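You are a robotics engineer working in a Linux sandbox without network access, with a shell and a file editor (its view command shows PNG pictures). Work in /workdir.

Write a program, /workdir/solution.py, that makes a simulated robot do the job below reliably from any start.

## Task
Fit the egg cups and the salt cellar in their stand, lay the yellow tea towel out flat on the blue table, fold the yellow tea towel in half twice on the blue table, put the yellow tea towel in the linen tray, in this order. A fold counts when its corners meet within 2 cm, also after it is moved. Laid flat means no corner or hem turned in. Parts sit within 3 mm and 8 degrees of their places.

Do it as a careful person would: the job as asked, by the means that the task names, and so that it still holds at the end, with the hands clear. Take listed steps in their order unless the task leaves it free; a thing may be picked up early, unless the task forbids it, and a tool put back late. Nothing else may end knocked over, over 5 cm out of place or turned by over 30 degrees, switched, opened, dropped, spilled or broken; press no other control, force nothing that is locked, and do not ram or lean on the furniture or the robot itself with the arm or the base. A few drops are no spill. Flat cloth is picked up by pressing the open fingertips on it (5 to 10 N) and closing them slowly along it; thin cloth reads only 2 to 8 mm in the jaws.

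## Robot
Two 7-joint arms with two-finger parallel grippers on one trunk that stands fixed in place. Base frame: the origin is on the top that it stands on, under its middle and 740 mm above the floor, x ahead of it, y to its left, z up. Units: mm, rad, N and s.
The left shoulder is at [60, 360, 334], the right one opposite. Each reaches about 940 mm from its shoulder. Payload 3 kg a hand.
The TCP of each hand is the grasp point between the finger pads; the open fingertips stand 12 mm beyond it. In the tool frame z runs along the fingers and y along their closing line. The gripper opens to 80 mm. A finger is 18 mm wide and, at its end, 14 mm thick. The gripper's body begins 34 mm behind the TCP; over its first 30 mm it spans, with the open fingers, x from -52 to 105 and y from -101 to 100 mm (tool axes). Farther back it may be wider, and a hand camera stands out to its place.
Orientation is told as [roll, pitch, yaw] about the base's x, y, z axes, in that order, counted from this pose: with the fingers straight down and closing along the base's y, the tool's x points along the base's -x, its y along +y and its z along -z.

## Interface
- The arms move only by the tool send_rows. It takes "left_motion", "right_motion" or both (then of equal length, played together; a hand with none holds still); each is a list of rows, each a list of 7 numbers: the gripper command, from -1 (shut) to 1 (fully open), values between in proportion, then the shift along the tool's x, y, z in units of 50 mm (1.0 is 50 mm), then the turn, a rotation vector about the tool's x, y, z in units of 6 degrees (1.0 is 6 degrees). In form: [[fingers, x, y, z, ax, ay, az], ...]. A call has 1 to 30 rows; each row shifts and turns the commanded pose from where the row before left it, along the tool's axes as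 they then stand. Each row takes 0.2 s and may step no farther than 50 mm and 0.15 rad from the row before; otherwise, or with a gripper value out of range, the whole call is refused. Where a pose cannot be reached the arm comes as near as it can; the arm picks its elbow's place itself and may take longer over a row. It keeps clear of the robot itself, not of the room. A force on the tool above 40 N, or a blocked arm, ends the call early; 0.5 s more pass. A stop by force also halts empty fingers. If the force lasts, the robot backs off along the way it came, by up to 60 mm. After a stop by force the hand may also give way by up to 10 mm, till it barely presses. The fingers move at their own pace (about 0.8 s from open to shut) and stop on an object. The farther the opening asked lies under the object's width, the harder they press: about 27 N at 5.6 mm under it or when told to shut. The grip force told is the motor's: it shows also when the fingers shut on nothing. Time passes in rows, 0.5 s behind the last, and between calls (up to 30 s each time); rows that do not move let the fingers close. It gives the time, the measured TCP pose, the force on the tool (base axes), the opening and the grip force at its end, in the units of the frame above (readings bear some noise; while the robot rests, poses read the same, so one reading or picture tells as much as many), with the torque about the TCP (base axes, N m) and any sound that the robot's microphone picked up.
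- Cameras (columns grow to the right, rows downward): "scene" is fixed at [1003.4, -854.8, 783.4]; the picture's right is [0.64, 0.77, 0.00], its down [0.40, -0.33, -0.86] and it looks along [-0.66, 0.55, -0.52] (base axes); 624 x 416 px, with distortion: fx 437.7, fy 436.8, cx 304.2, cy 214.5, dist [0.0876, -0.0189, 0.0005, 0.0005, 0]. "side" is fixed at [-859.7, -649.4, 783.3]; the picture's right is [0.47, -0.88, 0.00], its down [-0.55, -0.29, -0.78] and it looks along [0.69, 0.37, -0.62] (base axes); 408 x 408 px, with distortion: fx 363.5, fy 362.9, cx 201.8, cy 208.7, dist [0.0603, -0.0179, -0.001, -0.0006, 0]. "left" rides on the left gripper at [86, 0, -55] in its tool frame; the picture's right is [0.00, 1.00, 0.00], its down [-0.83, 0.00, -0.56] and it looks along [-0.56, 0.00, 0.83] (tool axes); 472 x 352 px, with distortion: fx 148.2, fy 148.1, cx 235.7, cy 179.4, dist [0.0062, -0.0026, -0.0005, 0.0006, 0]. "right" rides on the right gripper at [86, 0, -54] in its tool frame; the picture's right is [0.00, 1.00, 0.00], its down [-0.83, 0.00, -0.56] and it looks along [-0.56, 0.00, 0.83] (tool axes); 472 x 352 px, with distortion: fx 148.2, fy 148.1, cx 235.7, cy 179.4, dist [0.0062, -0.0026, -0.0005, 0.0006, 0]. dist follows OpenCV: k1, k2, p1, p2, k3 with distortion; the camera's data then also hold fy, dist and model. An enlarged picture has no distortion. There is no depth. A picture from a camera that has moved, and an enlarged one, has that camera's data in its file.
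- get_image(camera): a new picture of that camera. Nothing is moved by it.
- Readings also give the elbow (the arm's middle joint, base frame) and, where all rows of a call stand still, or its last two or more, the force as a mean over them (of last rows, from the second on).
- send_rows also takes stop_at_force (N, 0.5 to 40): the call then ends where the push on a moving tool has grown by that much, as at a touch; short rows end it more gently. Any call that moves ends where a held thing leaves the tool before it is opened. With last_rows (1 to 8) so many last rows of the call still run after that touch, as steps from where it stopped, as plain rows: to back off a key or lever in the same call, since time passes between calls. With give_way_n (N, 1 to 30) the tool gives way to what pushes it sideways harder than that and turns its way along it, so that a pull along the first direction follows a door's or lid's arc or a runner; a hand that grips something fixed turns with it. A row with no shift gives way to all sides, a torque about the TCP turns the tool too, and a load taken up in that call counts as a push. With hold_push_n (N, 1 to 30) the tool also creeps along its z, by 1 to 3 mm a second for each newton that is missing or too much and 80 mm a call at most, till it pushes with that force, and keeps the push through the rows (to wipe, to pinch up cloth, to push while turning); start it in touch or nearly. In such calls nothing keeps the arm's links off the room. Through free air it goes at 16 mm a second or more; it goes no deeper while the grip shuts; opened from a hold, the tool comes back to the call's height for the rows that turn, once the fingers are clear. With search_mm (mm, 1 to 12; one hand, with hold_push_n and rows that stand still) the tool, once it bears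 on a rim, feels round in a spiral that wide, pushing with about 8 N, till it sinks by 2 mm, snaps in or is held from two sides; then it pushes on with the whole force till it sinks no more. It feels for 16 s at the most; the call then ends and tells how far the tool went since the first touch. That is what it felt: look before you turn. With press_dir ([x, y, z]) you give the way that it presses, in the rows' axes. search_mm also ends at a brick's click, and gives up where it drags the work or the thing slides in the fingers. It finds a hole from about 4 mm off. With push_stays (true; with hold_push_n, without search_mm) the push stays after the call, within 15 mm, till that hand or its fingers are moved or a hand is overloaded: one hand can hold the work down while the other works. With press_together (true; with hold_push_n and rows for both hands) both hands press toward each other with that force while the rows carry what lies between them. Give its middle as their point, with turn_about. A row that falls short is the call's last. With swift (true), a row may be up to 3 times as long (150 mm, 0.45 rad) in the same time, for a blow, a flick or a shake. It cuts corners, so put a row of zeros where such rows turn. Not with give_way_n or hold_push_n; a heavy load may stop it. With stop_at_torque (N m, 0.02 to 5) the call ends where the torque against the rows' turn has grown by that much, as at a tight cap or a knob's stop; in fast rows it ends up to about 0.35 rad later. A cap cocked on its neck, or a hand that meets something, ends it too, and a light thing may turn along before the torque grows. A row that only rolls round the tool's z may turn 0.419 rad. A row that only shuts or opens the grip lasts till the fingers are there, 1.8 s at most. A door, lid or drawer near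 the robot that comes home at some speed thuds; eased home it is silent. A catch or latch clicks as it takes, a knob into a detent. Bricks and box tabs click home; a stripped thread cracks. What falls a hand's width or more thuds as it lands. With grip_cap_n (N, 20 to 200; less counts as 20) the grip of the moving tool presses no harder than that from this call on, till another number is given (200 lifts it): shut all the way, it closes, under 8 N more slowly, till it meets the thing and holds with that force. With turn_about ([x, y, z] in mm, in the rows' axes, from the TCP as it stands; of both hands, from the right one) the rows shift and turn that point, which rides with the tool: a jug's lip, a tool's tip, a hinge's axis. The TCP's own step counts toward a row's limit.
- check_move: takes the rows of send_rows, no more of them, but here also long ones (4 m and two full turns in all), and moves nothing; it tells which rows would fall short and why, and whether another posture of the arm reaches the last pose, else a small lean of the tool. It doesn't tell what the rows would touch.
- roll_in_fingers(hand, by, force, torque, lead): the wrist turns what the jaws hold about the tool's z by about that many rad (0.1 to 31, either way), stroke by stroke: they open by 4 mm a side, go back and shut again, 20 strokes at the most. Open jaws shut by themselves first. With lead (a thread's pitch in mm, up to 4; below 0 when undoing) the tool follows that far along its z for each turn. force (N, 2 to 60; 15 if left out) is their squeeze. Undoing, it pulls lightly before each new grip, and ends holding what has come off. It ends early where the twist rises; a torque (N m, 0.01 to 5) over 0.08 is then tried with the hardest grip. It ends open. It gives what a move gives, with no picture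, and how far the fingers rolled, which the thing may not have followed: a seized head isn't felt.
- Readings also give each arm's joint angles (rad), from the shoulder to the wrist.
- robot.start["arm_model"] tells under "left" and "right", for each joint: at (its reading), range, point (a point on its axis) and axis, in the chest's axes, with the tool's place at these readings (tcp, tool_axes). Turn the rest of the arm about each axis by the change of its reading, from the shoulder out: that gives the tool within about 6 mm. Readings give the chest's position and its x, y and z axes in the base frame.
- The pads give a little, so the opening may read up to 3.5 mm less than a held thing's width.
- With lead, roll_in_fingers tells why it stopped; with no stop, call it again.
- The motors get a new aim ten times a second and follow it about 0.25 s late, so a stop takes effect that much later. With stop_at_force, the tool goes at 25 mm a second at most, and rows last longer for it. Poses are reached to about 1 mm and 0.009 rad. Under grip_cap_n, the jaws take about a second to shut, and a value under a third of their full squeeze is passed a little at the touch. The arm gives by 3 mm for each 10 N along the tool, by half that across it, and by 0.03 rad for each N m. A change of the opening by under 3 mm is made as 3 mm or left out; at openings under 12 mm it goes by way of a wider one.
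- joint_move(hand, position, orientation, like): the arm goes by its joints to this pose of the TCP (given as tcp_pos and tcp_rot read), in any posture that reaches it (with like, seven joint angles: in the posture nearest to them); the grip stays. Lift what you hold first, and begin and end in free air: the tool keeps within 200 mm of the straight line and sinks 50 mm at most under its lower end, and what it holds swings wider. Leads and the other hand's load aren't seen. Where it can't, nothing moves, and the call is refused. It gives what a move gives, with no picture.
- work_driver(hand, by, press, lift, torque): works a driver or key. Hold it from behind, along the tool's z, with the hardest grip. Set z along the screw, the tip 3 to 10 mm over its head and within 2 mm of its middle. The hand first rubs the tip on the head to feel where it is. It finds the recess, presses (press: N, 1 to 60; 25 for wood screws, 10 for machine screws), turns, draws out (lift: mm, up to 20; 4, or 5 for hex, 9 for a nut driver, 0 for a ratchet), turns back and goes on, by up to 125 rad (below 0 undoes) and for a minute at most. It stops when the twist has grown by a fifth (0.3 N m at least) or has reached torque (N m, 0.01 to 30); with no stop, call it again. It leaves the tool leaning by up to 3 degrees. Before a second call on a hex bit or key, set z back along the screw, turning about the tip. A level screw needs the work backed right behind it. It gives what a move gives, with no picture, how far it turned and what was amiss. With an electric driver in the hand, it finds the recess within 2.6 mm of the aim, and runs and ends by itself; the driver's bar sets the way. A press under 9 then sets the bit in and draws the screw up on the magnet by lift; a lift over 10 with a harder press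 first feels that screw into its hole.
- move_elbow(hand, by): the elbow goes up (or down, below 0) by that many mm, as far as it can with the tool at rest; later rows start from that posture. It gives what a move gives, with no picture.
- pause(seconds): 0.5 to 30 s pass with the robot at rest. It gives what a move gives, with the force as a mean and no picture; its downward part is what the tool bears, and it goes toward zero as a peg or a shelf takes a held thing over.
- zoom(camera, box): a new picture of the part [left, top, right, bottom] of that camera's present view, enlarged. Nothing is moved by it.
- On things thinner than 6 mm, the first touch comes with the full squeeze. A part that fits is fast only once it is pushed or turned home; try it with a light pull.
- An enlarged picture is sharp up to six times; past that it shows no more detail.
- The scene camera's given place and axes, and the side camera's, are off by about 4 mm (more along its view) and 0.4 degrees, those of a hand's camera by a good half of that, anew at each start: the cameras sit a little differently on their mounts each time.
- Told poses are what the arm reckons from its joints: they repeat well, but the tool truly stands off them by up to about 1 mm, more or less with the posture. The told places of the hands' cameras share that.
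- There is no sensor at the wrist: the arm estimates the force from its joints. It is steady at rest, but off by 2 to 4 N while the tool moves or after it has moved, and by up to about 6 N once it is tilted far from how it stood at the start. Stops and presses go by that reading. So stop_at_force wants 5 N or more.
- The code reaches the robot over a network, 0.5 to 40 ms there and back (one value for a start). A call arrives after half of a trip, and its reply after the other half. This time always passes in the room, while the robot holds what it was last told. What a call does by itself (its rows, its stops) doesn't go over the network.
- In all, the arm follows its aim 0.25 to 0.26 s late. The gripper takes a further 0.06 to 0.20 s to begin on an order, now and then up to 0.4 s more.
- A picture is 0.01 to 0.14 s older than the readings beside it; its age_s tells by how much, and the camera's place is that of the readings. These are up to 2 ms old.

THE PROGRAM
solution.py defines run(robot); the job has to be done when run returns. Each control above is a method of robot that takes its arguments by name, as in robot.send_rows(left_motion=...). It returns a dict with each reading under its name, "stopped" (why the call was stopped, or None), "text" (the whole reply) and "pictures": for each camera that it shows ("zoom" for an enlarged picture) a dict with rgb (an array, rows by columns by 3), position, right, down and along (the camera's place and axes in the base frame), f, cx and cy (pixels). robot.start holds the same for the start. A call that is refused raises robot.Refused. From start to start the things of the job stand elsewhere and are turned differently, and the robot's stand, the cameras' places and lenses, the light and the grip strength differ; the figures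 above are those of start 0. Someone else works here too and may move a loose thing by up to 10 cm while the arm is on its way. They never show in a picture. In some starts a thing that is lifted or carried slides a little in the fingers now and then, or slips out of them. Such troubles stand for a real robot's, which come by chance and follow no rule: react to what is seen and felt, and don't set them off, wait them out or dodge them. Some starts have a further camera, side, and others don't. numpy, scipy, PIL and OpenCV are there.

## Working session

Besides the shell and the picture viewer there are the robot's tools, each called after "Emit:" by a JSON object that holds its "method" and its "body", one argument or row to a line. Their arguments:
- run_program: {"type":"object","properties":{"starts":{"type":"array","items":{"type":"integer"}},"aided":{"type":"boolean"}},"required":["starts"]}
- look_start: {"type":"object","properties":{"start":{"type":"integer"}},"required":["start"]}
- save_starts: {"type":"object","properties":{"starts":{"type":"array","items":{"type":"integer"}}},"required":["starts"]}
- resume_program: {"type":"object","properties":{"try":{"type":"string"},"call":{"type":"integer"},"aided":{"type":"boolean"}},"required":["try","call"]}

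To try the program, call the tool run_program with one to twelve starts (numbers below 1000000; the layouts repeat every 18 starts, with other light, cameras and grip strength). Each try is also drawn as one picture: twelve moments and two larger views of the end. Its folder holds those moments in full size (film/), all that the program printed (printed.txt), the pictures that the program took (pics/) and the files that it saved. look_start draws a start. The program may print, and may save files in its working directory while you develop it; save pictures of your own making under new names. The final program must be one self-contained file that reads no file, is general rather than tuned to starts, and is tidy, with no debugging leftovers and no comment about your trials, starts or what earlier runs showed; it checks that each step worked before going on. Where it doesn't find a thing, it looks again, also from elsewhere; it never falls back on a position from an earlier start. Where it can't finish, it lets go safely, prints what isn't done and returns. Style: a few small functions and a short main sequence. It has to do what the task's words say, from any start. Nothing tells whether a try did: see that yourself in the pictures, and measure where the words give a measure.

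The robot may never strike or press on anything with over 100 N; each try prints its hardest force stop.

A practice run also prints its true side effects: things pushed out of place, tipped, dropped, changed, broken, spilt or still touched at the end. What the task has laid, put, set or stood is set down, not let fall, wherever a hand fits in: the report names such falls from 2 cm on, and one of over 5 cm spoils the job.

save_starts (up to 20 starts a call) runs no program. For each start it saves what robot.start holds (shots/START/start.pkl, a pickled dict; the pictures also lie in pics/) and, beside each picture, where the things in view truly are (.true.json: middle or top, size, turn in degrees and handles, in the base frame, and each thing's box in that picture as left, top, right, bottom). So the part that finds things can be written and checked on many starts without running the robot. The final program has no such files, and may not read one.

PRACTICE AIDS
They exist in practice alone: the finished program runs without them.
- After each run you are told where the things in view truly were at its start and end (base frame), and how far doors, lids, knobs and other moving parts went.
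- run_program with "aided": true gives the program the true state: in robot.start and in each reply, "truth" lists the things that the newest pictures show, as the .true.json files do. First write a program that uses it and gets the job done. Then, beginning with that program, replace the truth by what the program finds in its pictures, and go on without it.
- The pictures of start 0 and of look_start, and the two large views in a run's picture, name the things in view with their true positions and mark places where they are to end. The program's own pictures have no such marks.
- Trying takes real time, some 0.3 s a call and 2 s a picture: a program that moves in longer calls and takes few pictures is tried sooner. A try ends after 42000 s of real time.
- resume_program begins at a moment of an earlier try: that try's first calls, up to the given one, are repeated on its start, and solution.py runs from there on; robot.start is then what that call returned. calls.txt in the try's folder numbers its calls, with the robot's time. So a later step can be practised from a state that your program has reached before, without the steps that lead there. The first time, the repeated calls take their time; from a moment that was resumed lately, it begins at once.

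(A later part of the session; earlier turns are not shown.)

```bash
cd /workdir/dev; ls; wc -l parts/*.py devlib.py; cat parts/a_motion.py parts/b_arm.py
```

```text
build.sh
cat.py
devlib.py
e1.py
e10.py
e11.py
e12.py
e13.py
e14.py
e15.py
e16.py
e17.py
e18.py
e19.py
e2.py
e20.py
e21.py
e22.py
e23.py
e3.py
e4.py
e5.py
e6.py
e7.py
e8.py
e9.py
k.py
lay.py
ld.py
lg.sh
lib0.py
m_scene0.png
m_scene1.png
m_scene2.png
m_side0.png
m_side1.png
mock.py
mont.py
o.png
o.py
p_common.py
parts
place.py
show.sh
sweep.py
sweep2.py
t1.py
t2.py
t3.py
t4.py
t5.py
t6.py
t7.py
t8.py
t_col.py
t_h.py
t_ik.py
t_o.py
t_v.py
util.py
v.png
v2.png
x_common.py
y_common.py
z_common.py
  196 parts/a_motion.py
   99 parts/b_arm.py
  129 parts/c_vision.py
  111 parts/d_table.py
  122 parts/e1_reach.py
  130 parts/e2_parts.py
  213 parts/e3_fit.py
  322 parts/f_towel.py
   67 devlib.py
 1389 total
import itertools

import cv2
import numpy as np
from scipy import ndimage, optimize
from scipy.spatial.transform import Rotation

HANDS = ("left", "right")
OTHER = {"left": "right", "right": "left"}
SHOULDER = {"left": np.array([60.0, 360.0, 334.0]), "right": np.array([60.0, -360.0, 334.0])}
SIDE = {"left": 1.0, "right": -1.0}
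DOWN = np.diag([-1.0, 1.0, -1.0])
UP = np.array([0.0, 0.0, 1.0])
QUARTERS = np.array([(-1, 1), (1, 1), (1, -1), (-1, -1)], float)


class Trouble(Exception):
    """A step did not work."""


# ---------------------------------------------------------------- geometry

def unit(v):
    v = np.asarray(v, float)
    return v / np.maximum(np.linalg.norm(v, axis=-1, keepdims=True), 1e-9)


def length(v):
    return np.linalg.norm(v, axis=-1)


def heading(angle):
    return np.stack([np.cos(angle), np.sin(angle)], -1)


def angle_of(v):
    return np.arctan2(v[..., 1], v[..., 0])


def across(v):
    """The vector turned a quarter turn to the left."""
    return np.stack([-v[..., 1], v[..., 0]], -1)


def lifted(xy, z=0.0):
    xy = np.asarray(xy, float)
    return np.concatenate([xy, np.broadcast_to(np.asarray(z, float)[..., None], xy[..., :1].shape)], -1)


def turned(v, angle):
    return np.asarray(v, float) @ np.array([heading(angle), across(heading(angle))])


def lattice(low, high, step):
    return np.dstack(np.meshgrid(*[np.arange(a, b, step) for a, b in zip(low, high)], indexing="ij"))


def wrap(angle, near=0.0, period=2 * np.pi):
    return (angle - near + period / 2) % period + near - period / 2


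def pose(xy, z, yaw, lean=(0.0, 0.0)):
    """A hand's pose: the TCP, the heading of its camera, and the way its fingers lean (rad)."""
    return np.array([xy[0], xy[1], z, yaw, lean[0], lean[1]], float)


def shifted(p, dx=0.0, dy=0.0, dz=0.0):
    return p + np.array([dx, dy, dz, 0.0, 0.0, 0.0])


def axes_of(p):
    """The tool's axes, as columns, of one pose or of several."""
    _, _, _, yaw, lean_x, lean_y = np.reshape(p, (-1, 6)).T
    turn = Rotation.from_rotvec(np.c_[lean_y, -lean_x, 0 * yaw]) * Rotation.from_rotvec(yaw[:, None] * UP)
    return (turn.as_matrix() @ DOWN).reshape(*np.shape(p)[:-1], 3, 3)


def bearing(hand, xy):
    """The direction of a point as seen from an arm's foot."""
    return wrap(angle_of(np.asarray(xy)[..., :2] - SHOULDER[hand][:2]), -0.7)


def wrist_yaw(hand, xy, yaw):
    """The yaw, give or take whole turns, that lies within the wrist's range at that point."""
    return wrap(yaw, bearing(hand, xy) - 0.785 * SIDE[hand])


# ---------------------------------------------------------------- the robot

class Rig:
    """The robot, with the poses and openings that its hands were last told."""

    def __init__(self, robot):
        self.robot = robot
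        self.state = robot.start
        self.aim = {h: self.measured(h, bearing(h, self.state[h + "_tcp_pos"]) - 0.785 * SIDE[h]) for h in HANDS}
        self.opening = {h: min(self.width(h), 80.0) if self.width(h) > 15 else 0.0 for h in HANDS}

    def call(self, name, **arguments):
        reply = getattr(self.robot, name)(**arguments)
        if "left_tcp_pos" in reply:
            self.state = reply
        return reply

    def measured(self, hand, near=None):
        axes = Rotation.from_euler("xyz", self.state[hand + "_tcp_rot"]).as_matrix() @ DOWN
        lean = unit(axes[:2, 2]) * np.arctan2(length(axes[:2, 2]), -axes[2, 2])
        twist = axes_of(pose((0, 0), 0, 0, lean)).T @ axes
        yaw = wrap(np.arctan2(twist[0, 1], twist[0, 0]), self.aim[hand][3] if near is None else near)
        return np.array([*self.state[hand + "_tcp_pos"], yaw, *lean])

    def width(self, hand):
        return self.state[hand + "_width"]

    def force(self, hand):
        return np.array(self.state[hand + "_wrist_force"])

    def holds(self, hand):
        return self.opening[hand] == 0 and self.width(hand) > 0.8

    def rows(self, paths, step, turn):
        """Rows that take the hands through their poses in step with each other."""
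        rows = {h: [] for h in paths}
        last = {h: self.aim[h] for h in paths}
        for goals in zip(*paths.values()):
            legs = {h: g - last[h] for h, g in zip(paths, goals)}
            count = max(max(length(d[:3]) / step, length(d[3:]) / turn) for d in legs.values())
            count = max(1, int(np.ceil(count - 1e-6)))
            for h, d in legs.items():
                poses = last[h] + np.linspace(0, 1, count + 1)[:, None] * d
                axes = axes_of(poses)
                back = axes[:-1].transpose(0, 2, 1)
                shifts = (back @ np.diff(poses[:, :3], axis=0)[..., None])[..., 0] / 50
                turns = Rotation.from_matrix(back @ axes[1:]).as_rotvec() / np.radians(6)
                rows[h] += np.c_[np.full(count, self.opening[h] / 40 - 1), shifts, turns].tolist()
                last[h] = poses[-1]
        return rows

    def move(self, paths, step=48.0, **options):
        """Takes each hand through its list of poses. Tells why it stopped early, else None."""
        rows = self.rows(paths, step, 0.14)
        for first in range(0, len(next(iter(rows.values()))), 30):
            reply = self.call("send_rows", **{h + "_motion": r[first:first + 30] for h, r in rows.items()}, **options)
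            why = reply["stopped"] or next((key for key in reply if "short" in key), None)
            if why:
                self.aim.update({h: self.measured(h) for h in paths})
                return why
            self.aim.update({h: self.measured(h, self.aim[h][3] - sum(r[6] for r in rows[h][first:first + 30]) * np.radians(6))
                             for h in paths})
        self.aim.update({h: np.array(path[-1], float) for h, path in paths.items()})
        return None

    def go(self, paths, step=48.0, **options):
        """Like move, but sees to it that the hands arrive."""
        for _ in range(3):
            why = self.move(paths, step, **options)
            if why and "short" not in why and "left the tool" not in why:
                raise Trouble(why)
            if all(length(self.measured(h)[:3] - path[-1][:3]) < 4 for h, path in paths.items()):
                return
            self.aim.update({h: self.measured(h) for h in paths})
            paths = {h: path[-1:] for h, path in paths.items()}
        raise Trouble("a hand cannot get to its place")

    def shift(self, hands, dx=0.0, dy=0.0, dz=0.0, step=48.0):
        self.go({h: [shifted(self.aim[h], dx, dy, dz)] for h in hands}, step)

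    def raise_elbows(self, hands=HANDS):
        """Brings back up the elbows that have swung out to a side."""
        for h in hands:
            elbow = (self.state[h + "_elbow"] - SHOULDER[h])[:2]
            if abs(across(heading(bearing(h, self.aim[h]))) @ elbow) > 35:
                self.call("move_elbow", hand=h, by=200)

    def jaws(self, openings, drift=None, **options):
        """Takes the fingers through lists of openings; the hands drift by so much for each millimetre of these."""
        rows = {h: [] for h in openings}
        for h, widths in openings.items():
            for width in widths:
                shift = np.r_[drift[h] * (width - self.opening[h]), 0.0] if drift else np.zeros(3)
                rows[h].append([float(width) / 40 - 1, *(shift @ axes_of(self.aim[h]) / 50).tolist(), 0, 0, 0])
                self.opening[h], self.aim[h] = float(width), shifted(self.aim[h], *shift)
        why = self.call("send_rows", **{h + "_motion": r for h, r in rows.items()}, **options)["stopped"]
        if why or options:
            self.aim.update({h: self.measured(h) for h in rows})
        return why

    def can(self, paths):
        rows = self.rows(paths, 400.0, 1.2)
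        try:
            return "short" not in self.call("check_move", **{h + "_motion": r for h, r in rows.items()})["text"]
        except self.robot.Refused:
            return False

    def grip(self, hands, opening, **options):
        return self.jaws({h: [opening] for h in hands}, **options)


# ---------------------------------------------------------------- the arms' postures

JOINT_LOW = np.array([-2.862, -1.728, -2.862, 0.105, -2.862, -0.576, -3.648])
JOINT_HIGH = np.array([2.862, 1.728, 2.862, 3.037, 2.862, 3.124, 2.077])
UPPER_ARM, FOREARM, KINK, WRIST, HAND = 316.0, 384.0, 82.5, 88.0, 207.0

# Balls that cover the gripper's body, its cameras and its open fingers: tool x, y, z and radius.
HAND_BALLS = np.array([(0, y, -62, 33) for y in (-70, -35, 0, 35, 70)]
                      + [(-34, 0, -52, 24), (88, 0, -56, 26), (50, 0, -80, 20), (0, 0, -115, 46)]
                      + [(0, y, -120, 28) for y in (-62, 62)]
                      + [(0, y, z, 12) for y in (-38, 38) for z in (-22, 0)], float)
# Balls that cover the mast, its bracket and the arms' feet: base x, y, z and radius.
MAST_BALLS = np.array([(10 - 0.21 * z, 0, z, 24) for z in range(130, 1100, 40)]
                      + [(x, 0, 92, 35) for x in (-88, -45, 0, 42)] + [(0, 0, 22, 48)], float)
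FOOT_BALLS = np.array([(0, 0, z, 62) for z in (90, 140, 190, 240)]
                      + [(0, 0, 25, 74), (-60, 0, 70, 72), (-90, 50, 0, 55), (-90, -50, 0, 55)], float)


def dot(a, b):
    return (a * b).sum(-1, keepdims=True)


def postures(hand, poses, last_joint):
    """The joint angles that reach the poses with those angles of the last joint: four ways each, NaN for none."""
    mirror = np.array([1.0, -SIDE[hand], 1.0])
    axes = axes_of(poses)
    q7 = np.asarray(last_joint, float)[:, None, None, None]
    along = (axes[..., 2] * mirror)[..., None, None, None, :]
    out = (-axes[..., 0] * mirror)[..., None, None, None, :] * np.cos(q7) \
        - SIDE[hand] * (axes[..., 1] * mirror)[..., None, None, None, :] * np.sin(q7)
    span = ((poses[..., :3] - SHOULDER[hand]) * mirror)[..., None, None, None, :] - HAND * along - WRIST * out
    upper, lower = np.hypot(UPPER_ARM, KINK), np.hypot(FOREARM, KINK)
    with np.errstate(invalid="ignore"):
        q4 = np.arctan(KINK / UPPER_ARM) + np.arctan(KINK / FOREARM) \
            + np.arccos((dot(span, span) - upper ** 2 - lower ** 2) / (2 * upper * lower))
        ahead = FOREARM + UPPER_ARM * np.cos(q4) + KINK * np.sin(q4)
        q6 = np.arctan2(dot(span, out), dot(span, along)) + np.array([1.0, -1.0])[:, None, None] \
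            * np.arccos(ahead / np.hypot(dot(span, out), dot(span, along)))
    fore = along * np.cos(q6) + out * np.sin(q6)
    under = (span - ahead * fore) / (KINK * np.cos(q4) - KINK - UPPER_ARM * np.sin(q4))
    arm = fore * np.cos(q4) - under * np.sin(q4)
    hinge = np.cross(fore, under)
    knuckle = np.cross(out, along)
    q5 = np.arctan2(dot(np.cross(hinge, knuckle), fore), dot(hinge, knuckle))
    flip = np.array([1.0, -1.0])[:, None]
    q2 = flip * np.arccos(np.clip(arm[..., 2:], -1, 1))
    q1 = np.arctan2(flip * arm[..., 1:2], flip * arm[..., :1])
    pivot = np.concatenate([-np.sin(q1), np.cos(q1), 0 * q1], -1)
    q3 = np.arctan2(dot(np.cross(pivot, hinge), arm), dot(pivot, hinge))
    joints = np.concatenate(np.broadcast_arrays(q1, q2, q3, q4, q5, wrap(q6, 1.3), q7), -1)
    return joints.reshape(*np.shape(poses)[:-1], -1, 7)


def links(hand, joints):
    """An arm in its postures: the TCP, the tool's axes, and balls that cover it from the shoulder to the wrist."""
    q = np.moveaxis(np.asarray(joints, float), -1, 0)[..., None]
    c, s, mirror = np.cos(q), np.sin(q), np.array([1.0, -SIDE[hand], 1.0])
    radial = np.concatenate([c[0], s[0], 0 * c[0]], -1)
    pivot = np.cross(UP, radial)
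    arm = UP * c[1] + radial * s[1]
    hinge = pivot * c[2] + np.cross(arm, pivot) * s[2]
    front = np.cross(hinge, arm)
    fore, under = arm * c[3] + front * s[3], front * c[3] - arm * s[3]
    knuckle = hinge * c[4] + np.cross(fore, hinge) * s[4]
    below = np.cross(knuckle, fore)
    along, out = fore * c[5] + below * s[5], fore * s[5] - below * c[5]
    axes = np.stack([knuckle * s[6] - out * c[6], -SIDE[hand] * (knuckle * c[6] + out * s[6]), along], -1)
    elbow = UPPER_ARM * arm + KINK * front
    wrist = elbow - KINK * under + FOREARM * fore
    flange = wrist + WRIST * out
    centres, radii = zip(
        (70 * pivot, 60), (-70 * pivot, 60), (90 * arm, 58), (160 * arm, 58), (235 * arm + 15 * front, 60),
        (elbow + 52 * hinge, 58), (elbow - 52 * hinge, 58), (wrist - 300 * fore + 15 * under, 60),
        (wrist - 230 * fore, 56), (wrist - 160 * fore + 60 * knuckle, 40), (wrist - 95 * fore + 85 * knuckle, 36),
        (wrist + 75 * knuckle, 54), (wrist, 52), (flange - 35 * along, 48), (flange + 30 * along, 48))
    return ((flange + HAND * along) * mirror + SHOULDER[hand], axes * mirror[:, None],
            lifted(np.stack(centres, -2) * mirror + SHOULDER[hand], radii))


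def hand_balls(tcp, axes):
    return lifted(tcp[..., None, :] + HAND_BALLS[:, :3] @ np.swapaxes(axes, -1, -2), HAND_BALLS[:, 3])


def arm_balls(hand, joints):
    tcp, axes, balls = links(hand, joints)
    return np.concatenate([balls, hand_balls(tcp, axes)], -2)


def gap(balls, others):
    """The least distance between two sets of balls."""
    a, b = balls[..., :3], others[..., :3]
    squared = dot(a, a) + np.swapaxes(dot(b, b), -1, -2) - 2 * a @ np.swapaxes(b, -1, -2)
    return (np.sqrt(np.maximum(squared, 0)) - balls[..., 3:] - np.swapaxes(others[..., 3:], -1, -2)).min((-1, -2))


def foot_balls(hand):
    return FOOT_BALLS + [*SHOULDER[hand][:2], 0.0, 0.0]
```

```bash
cd /workdir/dev; cat parts/c_vision.py parts/d_table.py
```

```text
# ---------------------------------------------------------------- pictures

CAMERA_PLACE = np.array([86.0, 0.0, -55.0])
CAMERA_AXES = np.array([[0.0, 1.0, 0.0], [-0.83, 0.0, -0.56], [-0.56, 0.0, 0.83]])


class View:
    """A picture, as brightness, warmth (red over blue) and yellowness (green over the two), all logarithmic."""

    def __init__(self, picture, state, hand=None):
        self.position = np.array(picture["position"], float)
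        self.axes = np.array([picture[key] for key in ("right", "down", "along")], float)
        self.matrix = np.array([picture["f"], picture.get("fy", picture["f"]), picture["cx"], picture["cy"]])
        self.dist = np.array(picture.get("dist", np.zeros(5)), float)
        red, green, blue = np.moveaxis(np.log(picture["rgb"] + np.float32(6)), -1, 0)
        self.colour = np.dstack([(red + green + blue) / 3, red - blue, 2 * green - red - blue]).astype(np.float32)
        self.size = np.array(red.shape[::-1])
        self.clear = self.unhidden(state, hand)

    def pixels(self, points):
        local = (np.asarray(points, float) - self.position) @ self.axes.T
        flat = local[..., :2] / np.maximum(local[..., 2:], 1e-3)
        r2 = np.minimum(dot(flat, flat), 6.0)
        return flat * (1 + self.dist[0] * r2 + self.dist[1] * r2 ** 2) * self.matrix[:2] + self.matrix[2:]

    def unhidden(self, state, hand):
        """Which pixels show neither the arms nor the mast."""
        balls = [arm_balls(h, state[h + "_joint angles"])[:-len(HAND_BALLS) - 2 if h == hand else None] for h in HANDS]
        balls = np.vstack(balls + [MAST_BALLS] + [foot_balls(h) for h in HANDS])
        grid = np.dstack(np.meshgrid(*[np.arange(0, n, 4.0) + 1.5 for n in self.size]))
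        rays = unit(lifted((grid - self.matrix[2:]) / self.matrix[:2], 1.0) @ self.axes)
        way = balls[:, :3] - self.position
        hidden = (rays @ way.T > np.sqrt(np.maximum(length(way) ** 2 - balls[:, 3] ** 2, 1.0))).any(-1)
        if hand:
            x, y, z = np.moveaxis(rays @ Rotation.from_euler("xyz", state[hand + "_tcp_rot"]).as_matrix() @ DOWN, -1, 0)
            hidden |= (-x > 1.05 * z) & (abs(y) < -0.8 * x) | (-x > 2.0 * z)
        return cv2.resize((~hidden).astype(np.float32), tuple(self.size), interpolation=cv2.INTER_LINEAR)

    def sample(self, points):
        """The colours at a grid of points, and which of them can be seen."""
        at = np.clip(self.pixels(points), -9, 9999).astype(np.float32).reshape(len(points), -1, 2)
        colour = cv2.remap(self.colour, at, None, cv2.INTER_LINEAR, borderMode=cv2.BORDER_REPLICATE)
        seen = cv2.remap(self.clear, at, None, cv2.INTER_LINEAR) > 0.95
        return colour.reshape(points.shape), seen.reshape(points.shape[:-1])


def zoomed(rig, camera, pixels, size):
    """A picture that is enlarged to those pixels of a camera's view."""
    pixels = np.clip(pixels, 0, size)
    half = np.clip(size * max(np.ptp(pixels, axis=0) / size) / 2 + size / 100, size / 12, size / 2)
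    middle = np.clip((pixels.min(0) + pixels.max(0)) / 2, half, size - half)
    picture = rig.call("zoom", camera=camera, box=np.r_[middle - half, middle + half].round().tolist())["pictures"]["zoom"]
    return View(picture, rig.state, camera if camera in HANDS else None)


def look(rig, hand, points=None):
    """A picture by a hand's camera: whole, or enlarged to the given points."""
    if points is None:
        return View(rig.call("get_image", camera=hand)["pictures"][hand], rig.state, hand)
    lens, tool = rig.robot.start["pictures"][hand], rig.measured(hand)
    local = ((points - tool[:3]) @ axes_of(tool) - CAMERA_PLACE) @ CAMERA_AXES.T
    pixels = local[:, :2] / np.maximum(local[:, 2:], 1.0) * lens["f"] + [lens["cx"], lens["cy"]]
    return zoomed(rig, hand, pixels, np.array(lens["rgb"].shape[1::-1]))


def fixed_views(rig, points):
    """Pictures by the cameras that are fixed in the room, enlarged to the given points."""
    views = []
    for camera in set(rig.robot.start["pictures"]) - set(HANDS):
        lens = View(rig.robot.start["pictures"][camera], rig.state)
        views.append(zoomed(rig, camera, lens.pixels(points), lens.size))
    return views


def inside(points, centre, angle, half):
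    """How far points lie inside a rectangle."""
    return (half - abs(turned(points - centre, -angle))).min(-1)


class Box:
    """A rectangular thing: its half sides, the heights of its rim, and whether it is warmer than what is round it."""

    def __init__(self, half, heights, warm):
        self.half, self.heights, self.sign = np.array(half), heights, 1.0 if warm else -1.0
        self.step = self.half.min() / 16
        self.normals = np.repeat([(1.0, 0.0), (0.0, 1.0), (-1.0, 0.0), (0.0, -1.0)], 30, axis=0)
        self.outline = (self.normals + across(self.normals) * np.tile(np.linspace(-0.85, 0.85, 30), 4)[:, None]) * self.half

    def edges(self, views, centre, angle, width):
        """How plainly its edges show at that place, and what share of them is in view."""
        points, normals = centre + turned(self.outline, angle), turned(self.normals, angle)
        probes = points[:, None] + normals[:, None] * width * np.array([-1.5, -1, -0.5, 0.5, 1, 1.5])[:, None]
        total, counts = 0.0, 0
        for view in views:
            facing = dot(view.position[:2] - points, normals) > 0
            colour, seen = view.sample(lifted(probes, np.where(facing, *self.heights)))
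            total += (seen.all(1) * np.tanh(self.sign * (colour[:, :3, 1] - colour[:, 3:, 1]).mean(1) / 0.6)).sum()
            counts += seen.all(1)
        return total / max(counts.sum(), 40), (counts > 0).mean()

    def fit(self, views, centre, angle):
        """Its middle and its turn, from a near guess, and how plainly it shows there."""
        size = self.half.mean()
        place = np.r_[centre, angle * size]
        for width in self.step * np.array([1.2, 0.35]):
            place = optimize.minimize(
                lambda v: -self.edges(views, v[:2], v[2] / size, width)[0], place, method="Nelder-Mead",
                options={"initial_simplex": place + np.eye(4, 3) * width, "xatol": width / 20, "fatol": 1e-3}).x
        plain, share = self.edges(views, place[:2], place[2] / size, self.step)
        return place[:2], place[2] / size, plain * min(1.0, share / 0.5)

    def find(self, views, allowed):
        """Like fit, without a guess. allowed tells at which points, and with which turn, its middle may be."""
        grid = lattice((-800, -1100), (1300, 1100), self.step)
        samples = [view.sample(lifted(grid, self.heights[1])) for view in views]
        warmth = sum(seen * np.clip((colour[..., 1] - 0.15) / 0.2, -1, 1) for colour, seen in samples)
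        warmth = (self.sign * warmth / np.sqrt(np.maximum(sum(seen for _, seen in samples), 1))).astype(np.float32)
        reach = (int(length(self.half) / self.step) + 5) * self.step
        patch = lattice((-reach, -reach), (reach + 1, reach + 1), self.step)
        found = []
        for angle in np.radians(np.arange(-90, 90 if np.ptp(self.half) else 0, 4.0)):
            depth = inside(patch, 0.0, angle, self.half) / self.step
            kernel = np.select([depth > 3, depth > -3], [0.25, np.clip(2 * depth, -1, 1)]).astype(np.float32)
            score = np.where(allowed(grid, angle), cv2.filter2D(warmth, -1, kernel, borderType=cv2.BORDER_CONSTANT), -np.inf)
            found.append((score.max(), *grid.reshape(-1, 2)[score.argmax()], angle))
        _, x, y, angle = max(found)
        return self.fit(views, (x, y), angle)


# ---------------------------------------------------------------- the table

TABLE_HALF = np.array([375.0, 625.0])
TRAY_HALF = np.array([162.5, 117.5])
TABLE = Box(TABLE_HALF, (-25.0, 0.0), False)
TRAY = Box(TRAY_HALF, (12.0, 30.0), True)
STAND = Box((66.0, 66.0), (0.0, 16.0), True)


def tip_drop(p):
    """How far the fingertips stand under the TCP."""
    return 12 * np.cos(length(p[..., 4:])) + 9 * np.sin(abs(dot(p[..., 4:], heading(p[..., 3]))[..., 0]))


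def strain(hand, poses):
    """By how much poses leave the arm too folded, too stretched, or with its elbow far behind the shoulder."""
    along = axes_of(poses)[..., 2]
    flange = poses[..., :3] - HAND * along - SHOULDER[hand]
    wrist = flange - WRIST * unit(flange - dot(flange, along) * along)
    span = length(wrist)
    bend = np.arccos(np.clip((span ** 2 + 327 ** 2 - 393 ** 2) / (654 * span), -1, 1))
    elbow = 327 * np.cos(np.arctan2(wrist[..., 2], length(wrist[..., :2])) + bend)
    return np.maximum(0, np.maximum(250 - span, span - 675)) + np.maximum(0, -110 - elbow)


class Table:
    """The blue table, with a frame of its own: x toward its front edge, y along it to the left."""

    def __init__(self, centre, angle):
        self.centre, self.angle = np.asarray(centre, float), angle
        self.axes = np.array([heading(angle), across(heading(angle))])
        self.obstacles = MAST_BALLS
        self.tray = None

    def at(self, xy):
        return self.centre + np.asarray(xy, float) @ self.axes

    def of(self, point):
        return (np.asarray(point, float)[..., :2] - self.centre) @ self.axes.T

    def pose(self, hand, xy, z, yaw, free=False):
        """A pose that leans no more than the arm needs: along its heading or, if free, along the arm."""
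        xy = self.at(xy)
        yaw = wrist_yaw(hand, xy, yaw + self.angle)
        leans = np.arange(-0.62 - min(z, 200) / 500, 0.36 + min(z, 400) / 450, 0.02).round(2)
        leans = np.r_[0.0, leans]
        poses = np.tile(pose(xy, z, yaw), (len(leans), 1))
        poses[:, 4:] = leans[:, None] * heading(bearing(hand, xy) if free else yaw)
        crowding = np.maximum(0, 8 - gap(hand_balls(poses[:, :3], axes_of(poses)), self.obstacles))
        return poses[np.argmin(strain(hand, poses) + 3 * crowding + 10 * abs(leans))]

    def facing(self, hand, xy, yaw):
        """Of the two headings along a line, the one that suits the arm and turns the hand toward the other."""
        def cost(y):
            return strain(hand, self.pose(hand, xy, 15, y)) + abs(wrap(y + SIDE[hand] * np.pi / 2))
        return min((yaw, yaw + np.pi), key=cost)

    def pair(self, centre, span, z, turn=0.0):
        """Poses of the hands face to face: side by side, or after a quarter turn with the left one nearer."""
        way = heading(np.pi / 2 + turn) * span / 2
        return {h: self.pose(h, centre + SIDE[h] * way, z, turn - SIDE[h] * np.pi / 2, z > 100) for h in HANDS}


def follow(rig, pairs, step=48.0):
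    rig.go({h: [pair[h] for pair in pairs] for h in pairs[0]}, step)


def lift(rig, table, hands, z, step=48.0):
    """Takes hands straight up, if they are lower than that."""
    low = [h for h in hands if rig.aim[h][2] < z - 1]
    poses = {h: table.pose(h, table.of(rig.aim[h]), z, rig.aim[h][3] - table.angle) for h in low}
    if low:
        rig.go({h: [np.r_[p[:3], rig.aim[h][3], p[4:]]] for h, p in poses.items()}, step)


def swing(rig, hand, goal, radius, z):
    """Takes a hand to a pose on an arc round its own foot."""
    start = rig.aim[hand]
    first, last = bearing(hand, start), bearing(hand, goal)
    shares = np.linspace(0, 1, int(abs(last - first) / 0.45) + 2)[1:-1]
    lean = np.clip((z - 450) / 550, 0, 0.55)
    arc = [pose(SHOULDER[hand][:2] + heading(b) * radius, z, start[3] + (goal[3] - start[3]) * k, heading(b) * lean)
           for k, b in zip(shares, first + (last - first) * shares)]
    rig.go({hand: arc + [goal]})
    rig.raise_elbows([hand])


def top_view(views, points):
    """The colours at a grid of points, each from the views that look down on it most steeply, less the table's."""
    total, weights = 0.0, 1e-12
    for view in views:
        colour, seen = view.sample(points)
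        if seen.sum() > 50:
            bare = seen & (colour[..., 1] < np.percentile(colour[seen, 1], 15) + 0.1)
            weight = seen * unit(view.position - points)[..., 2] ** 12
            total, weights = total + weight[..., None] * (colour - np.median(colour[bare], axis=0)), weights + weight
    return (total / np.atleast_3d(weights) + np.zeros(points.shape)).astype(np.float32), weights > 1e-9


def disc(radius):
    return cv2.getStructuringElement(cv2.MORPH_ELLIPSE, (2 * radius + 1, 2 * radius + 1))


def main_part(mask, weights):
    """The connected part of a mask that has the most weight, with its holes filled."""
    labels, count = ndimage.label(mask)
    if not count:
        return mask > 0
    return ndimage.binary_fill_holes(labels == 1 + np.argmax(ndimage.sum(weights, labels, range(1, count + 1))))
```

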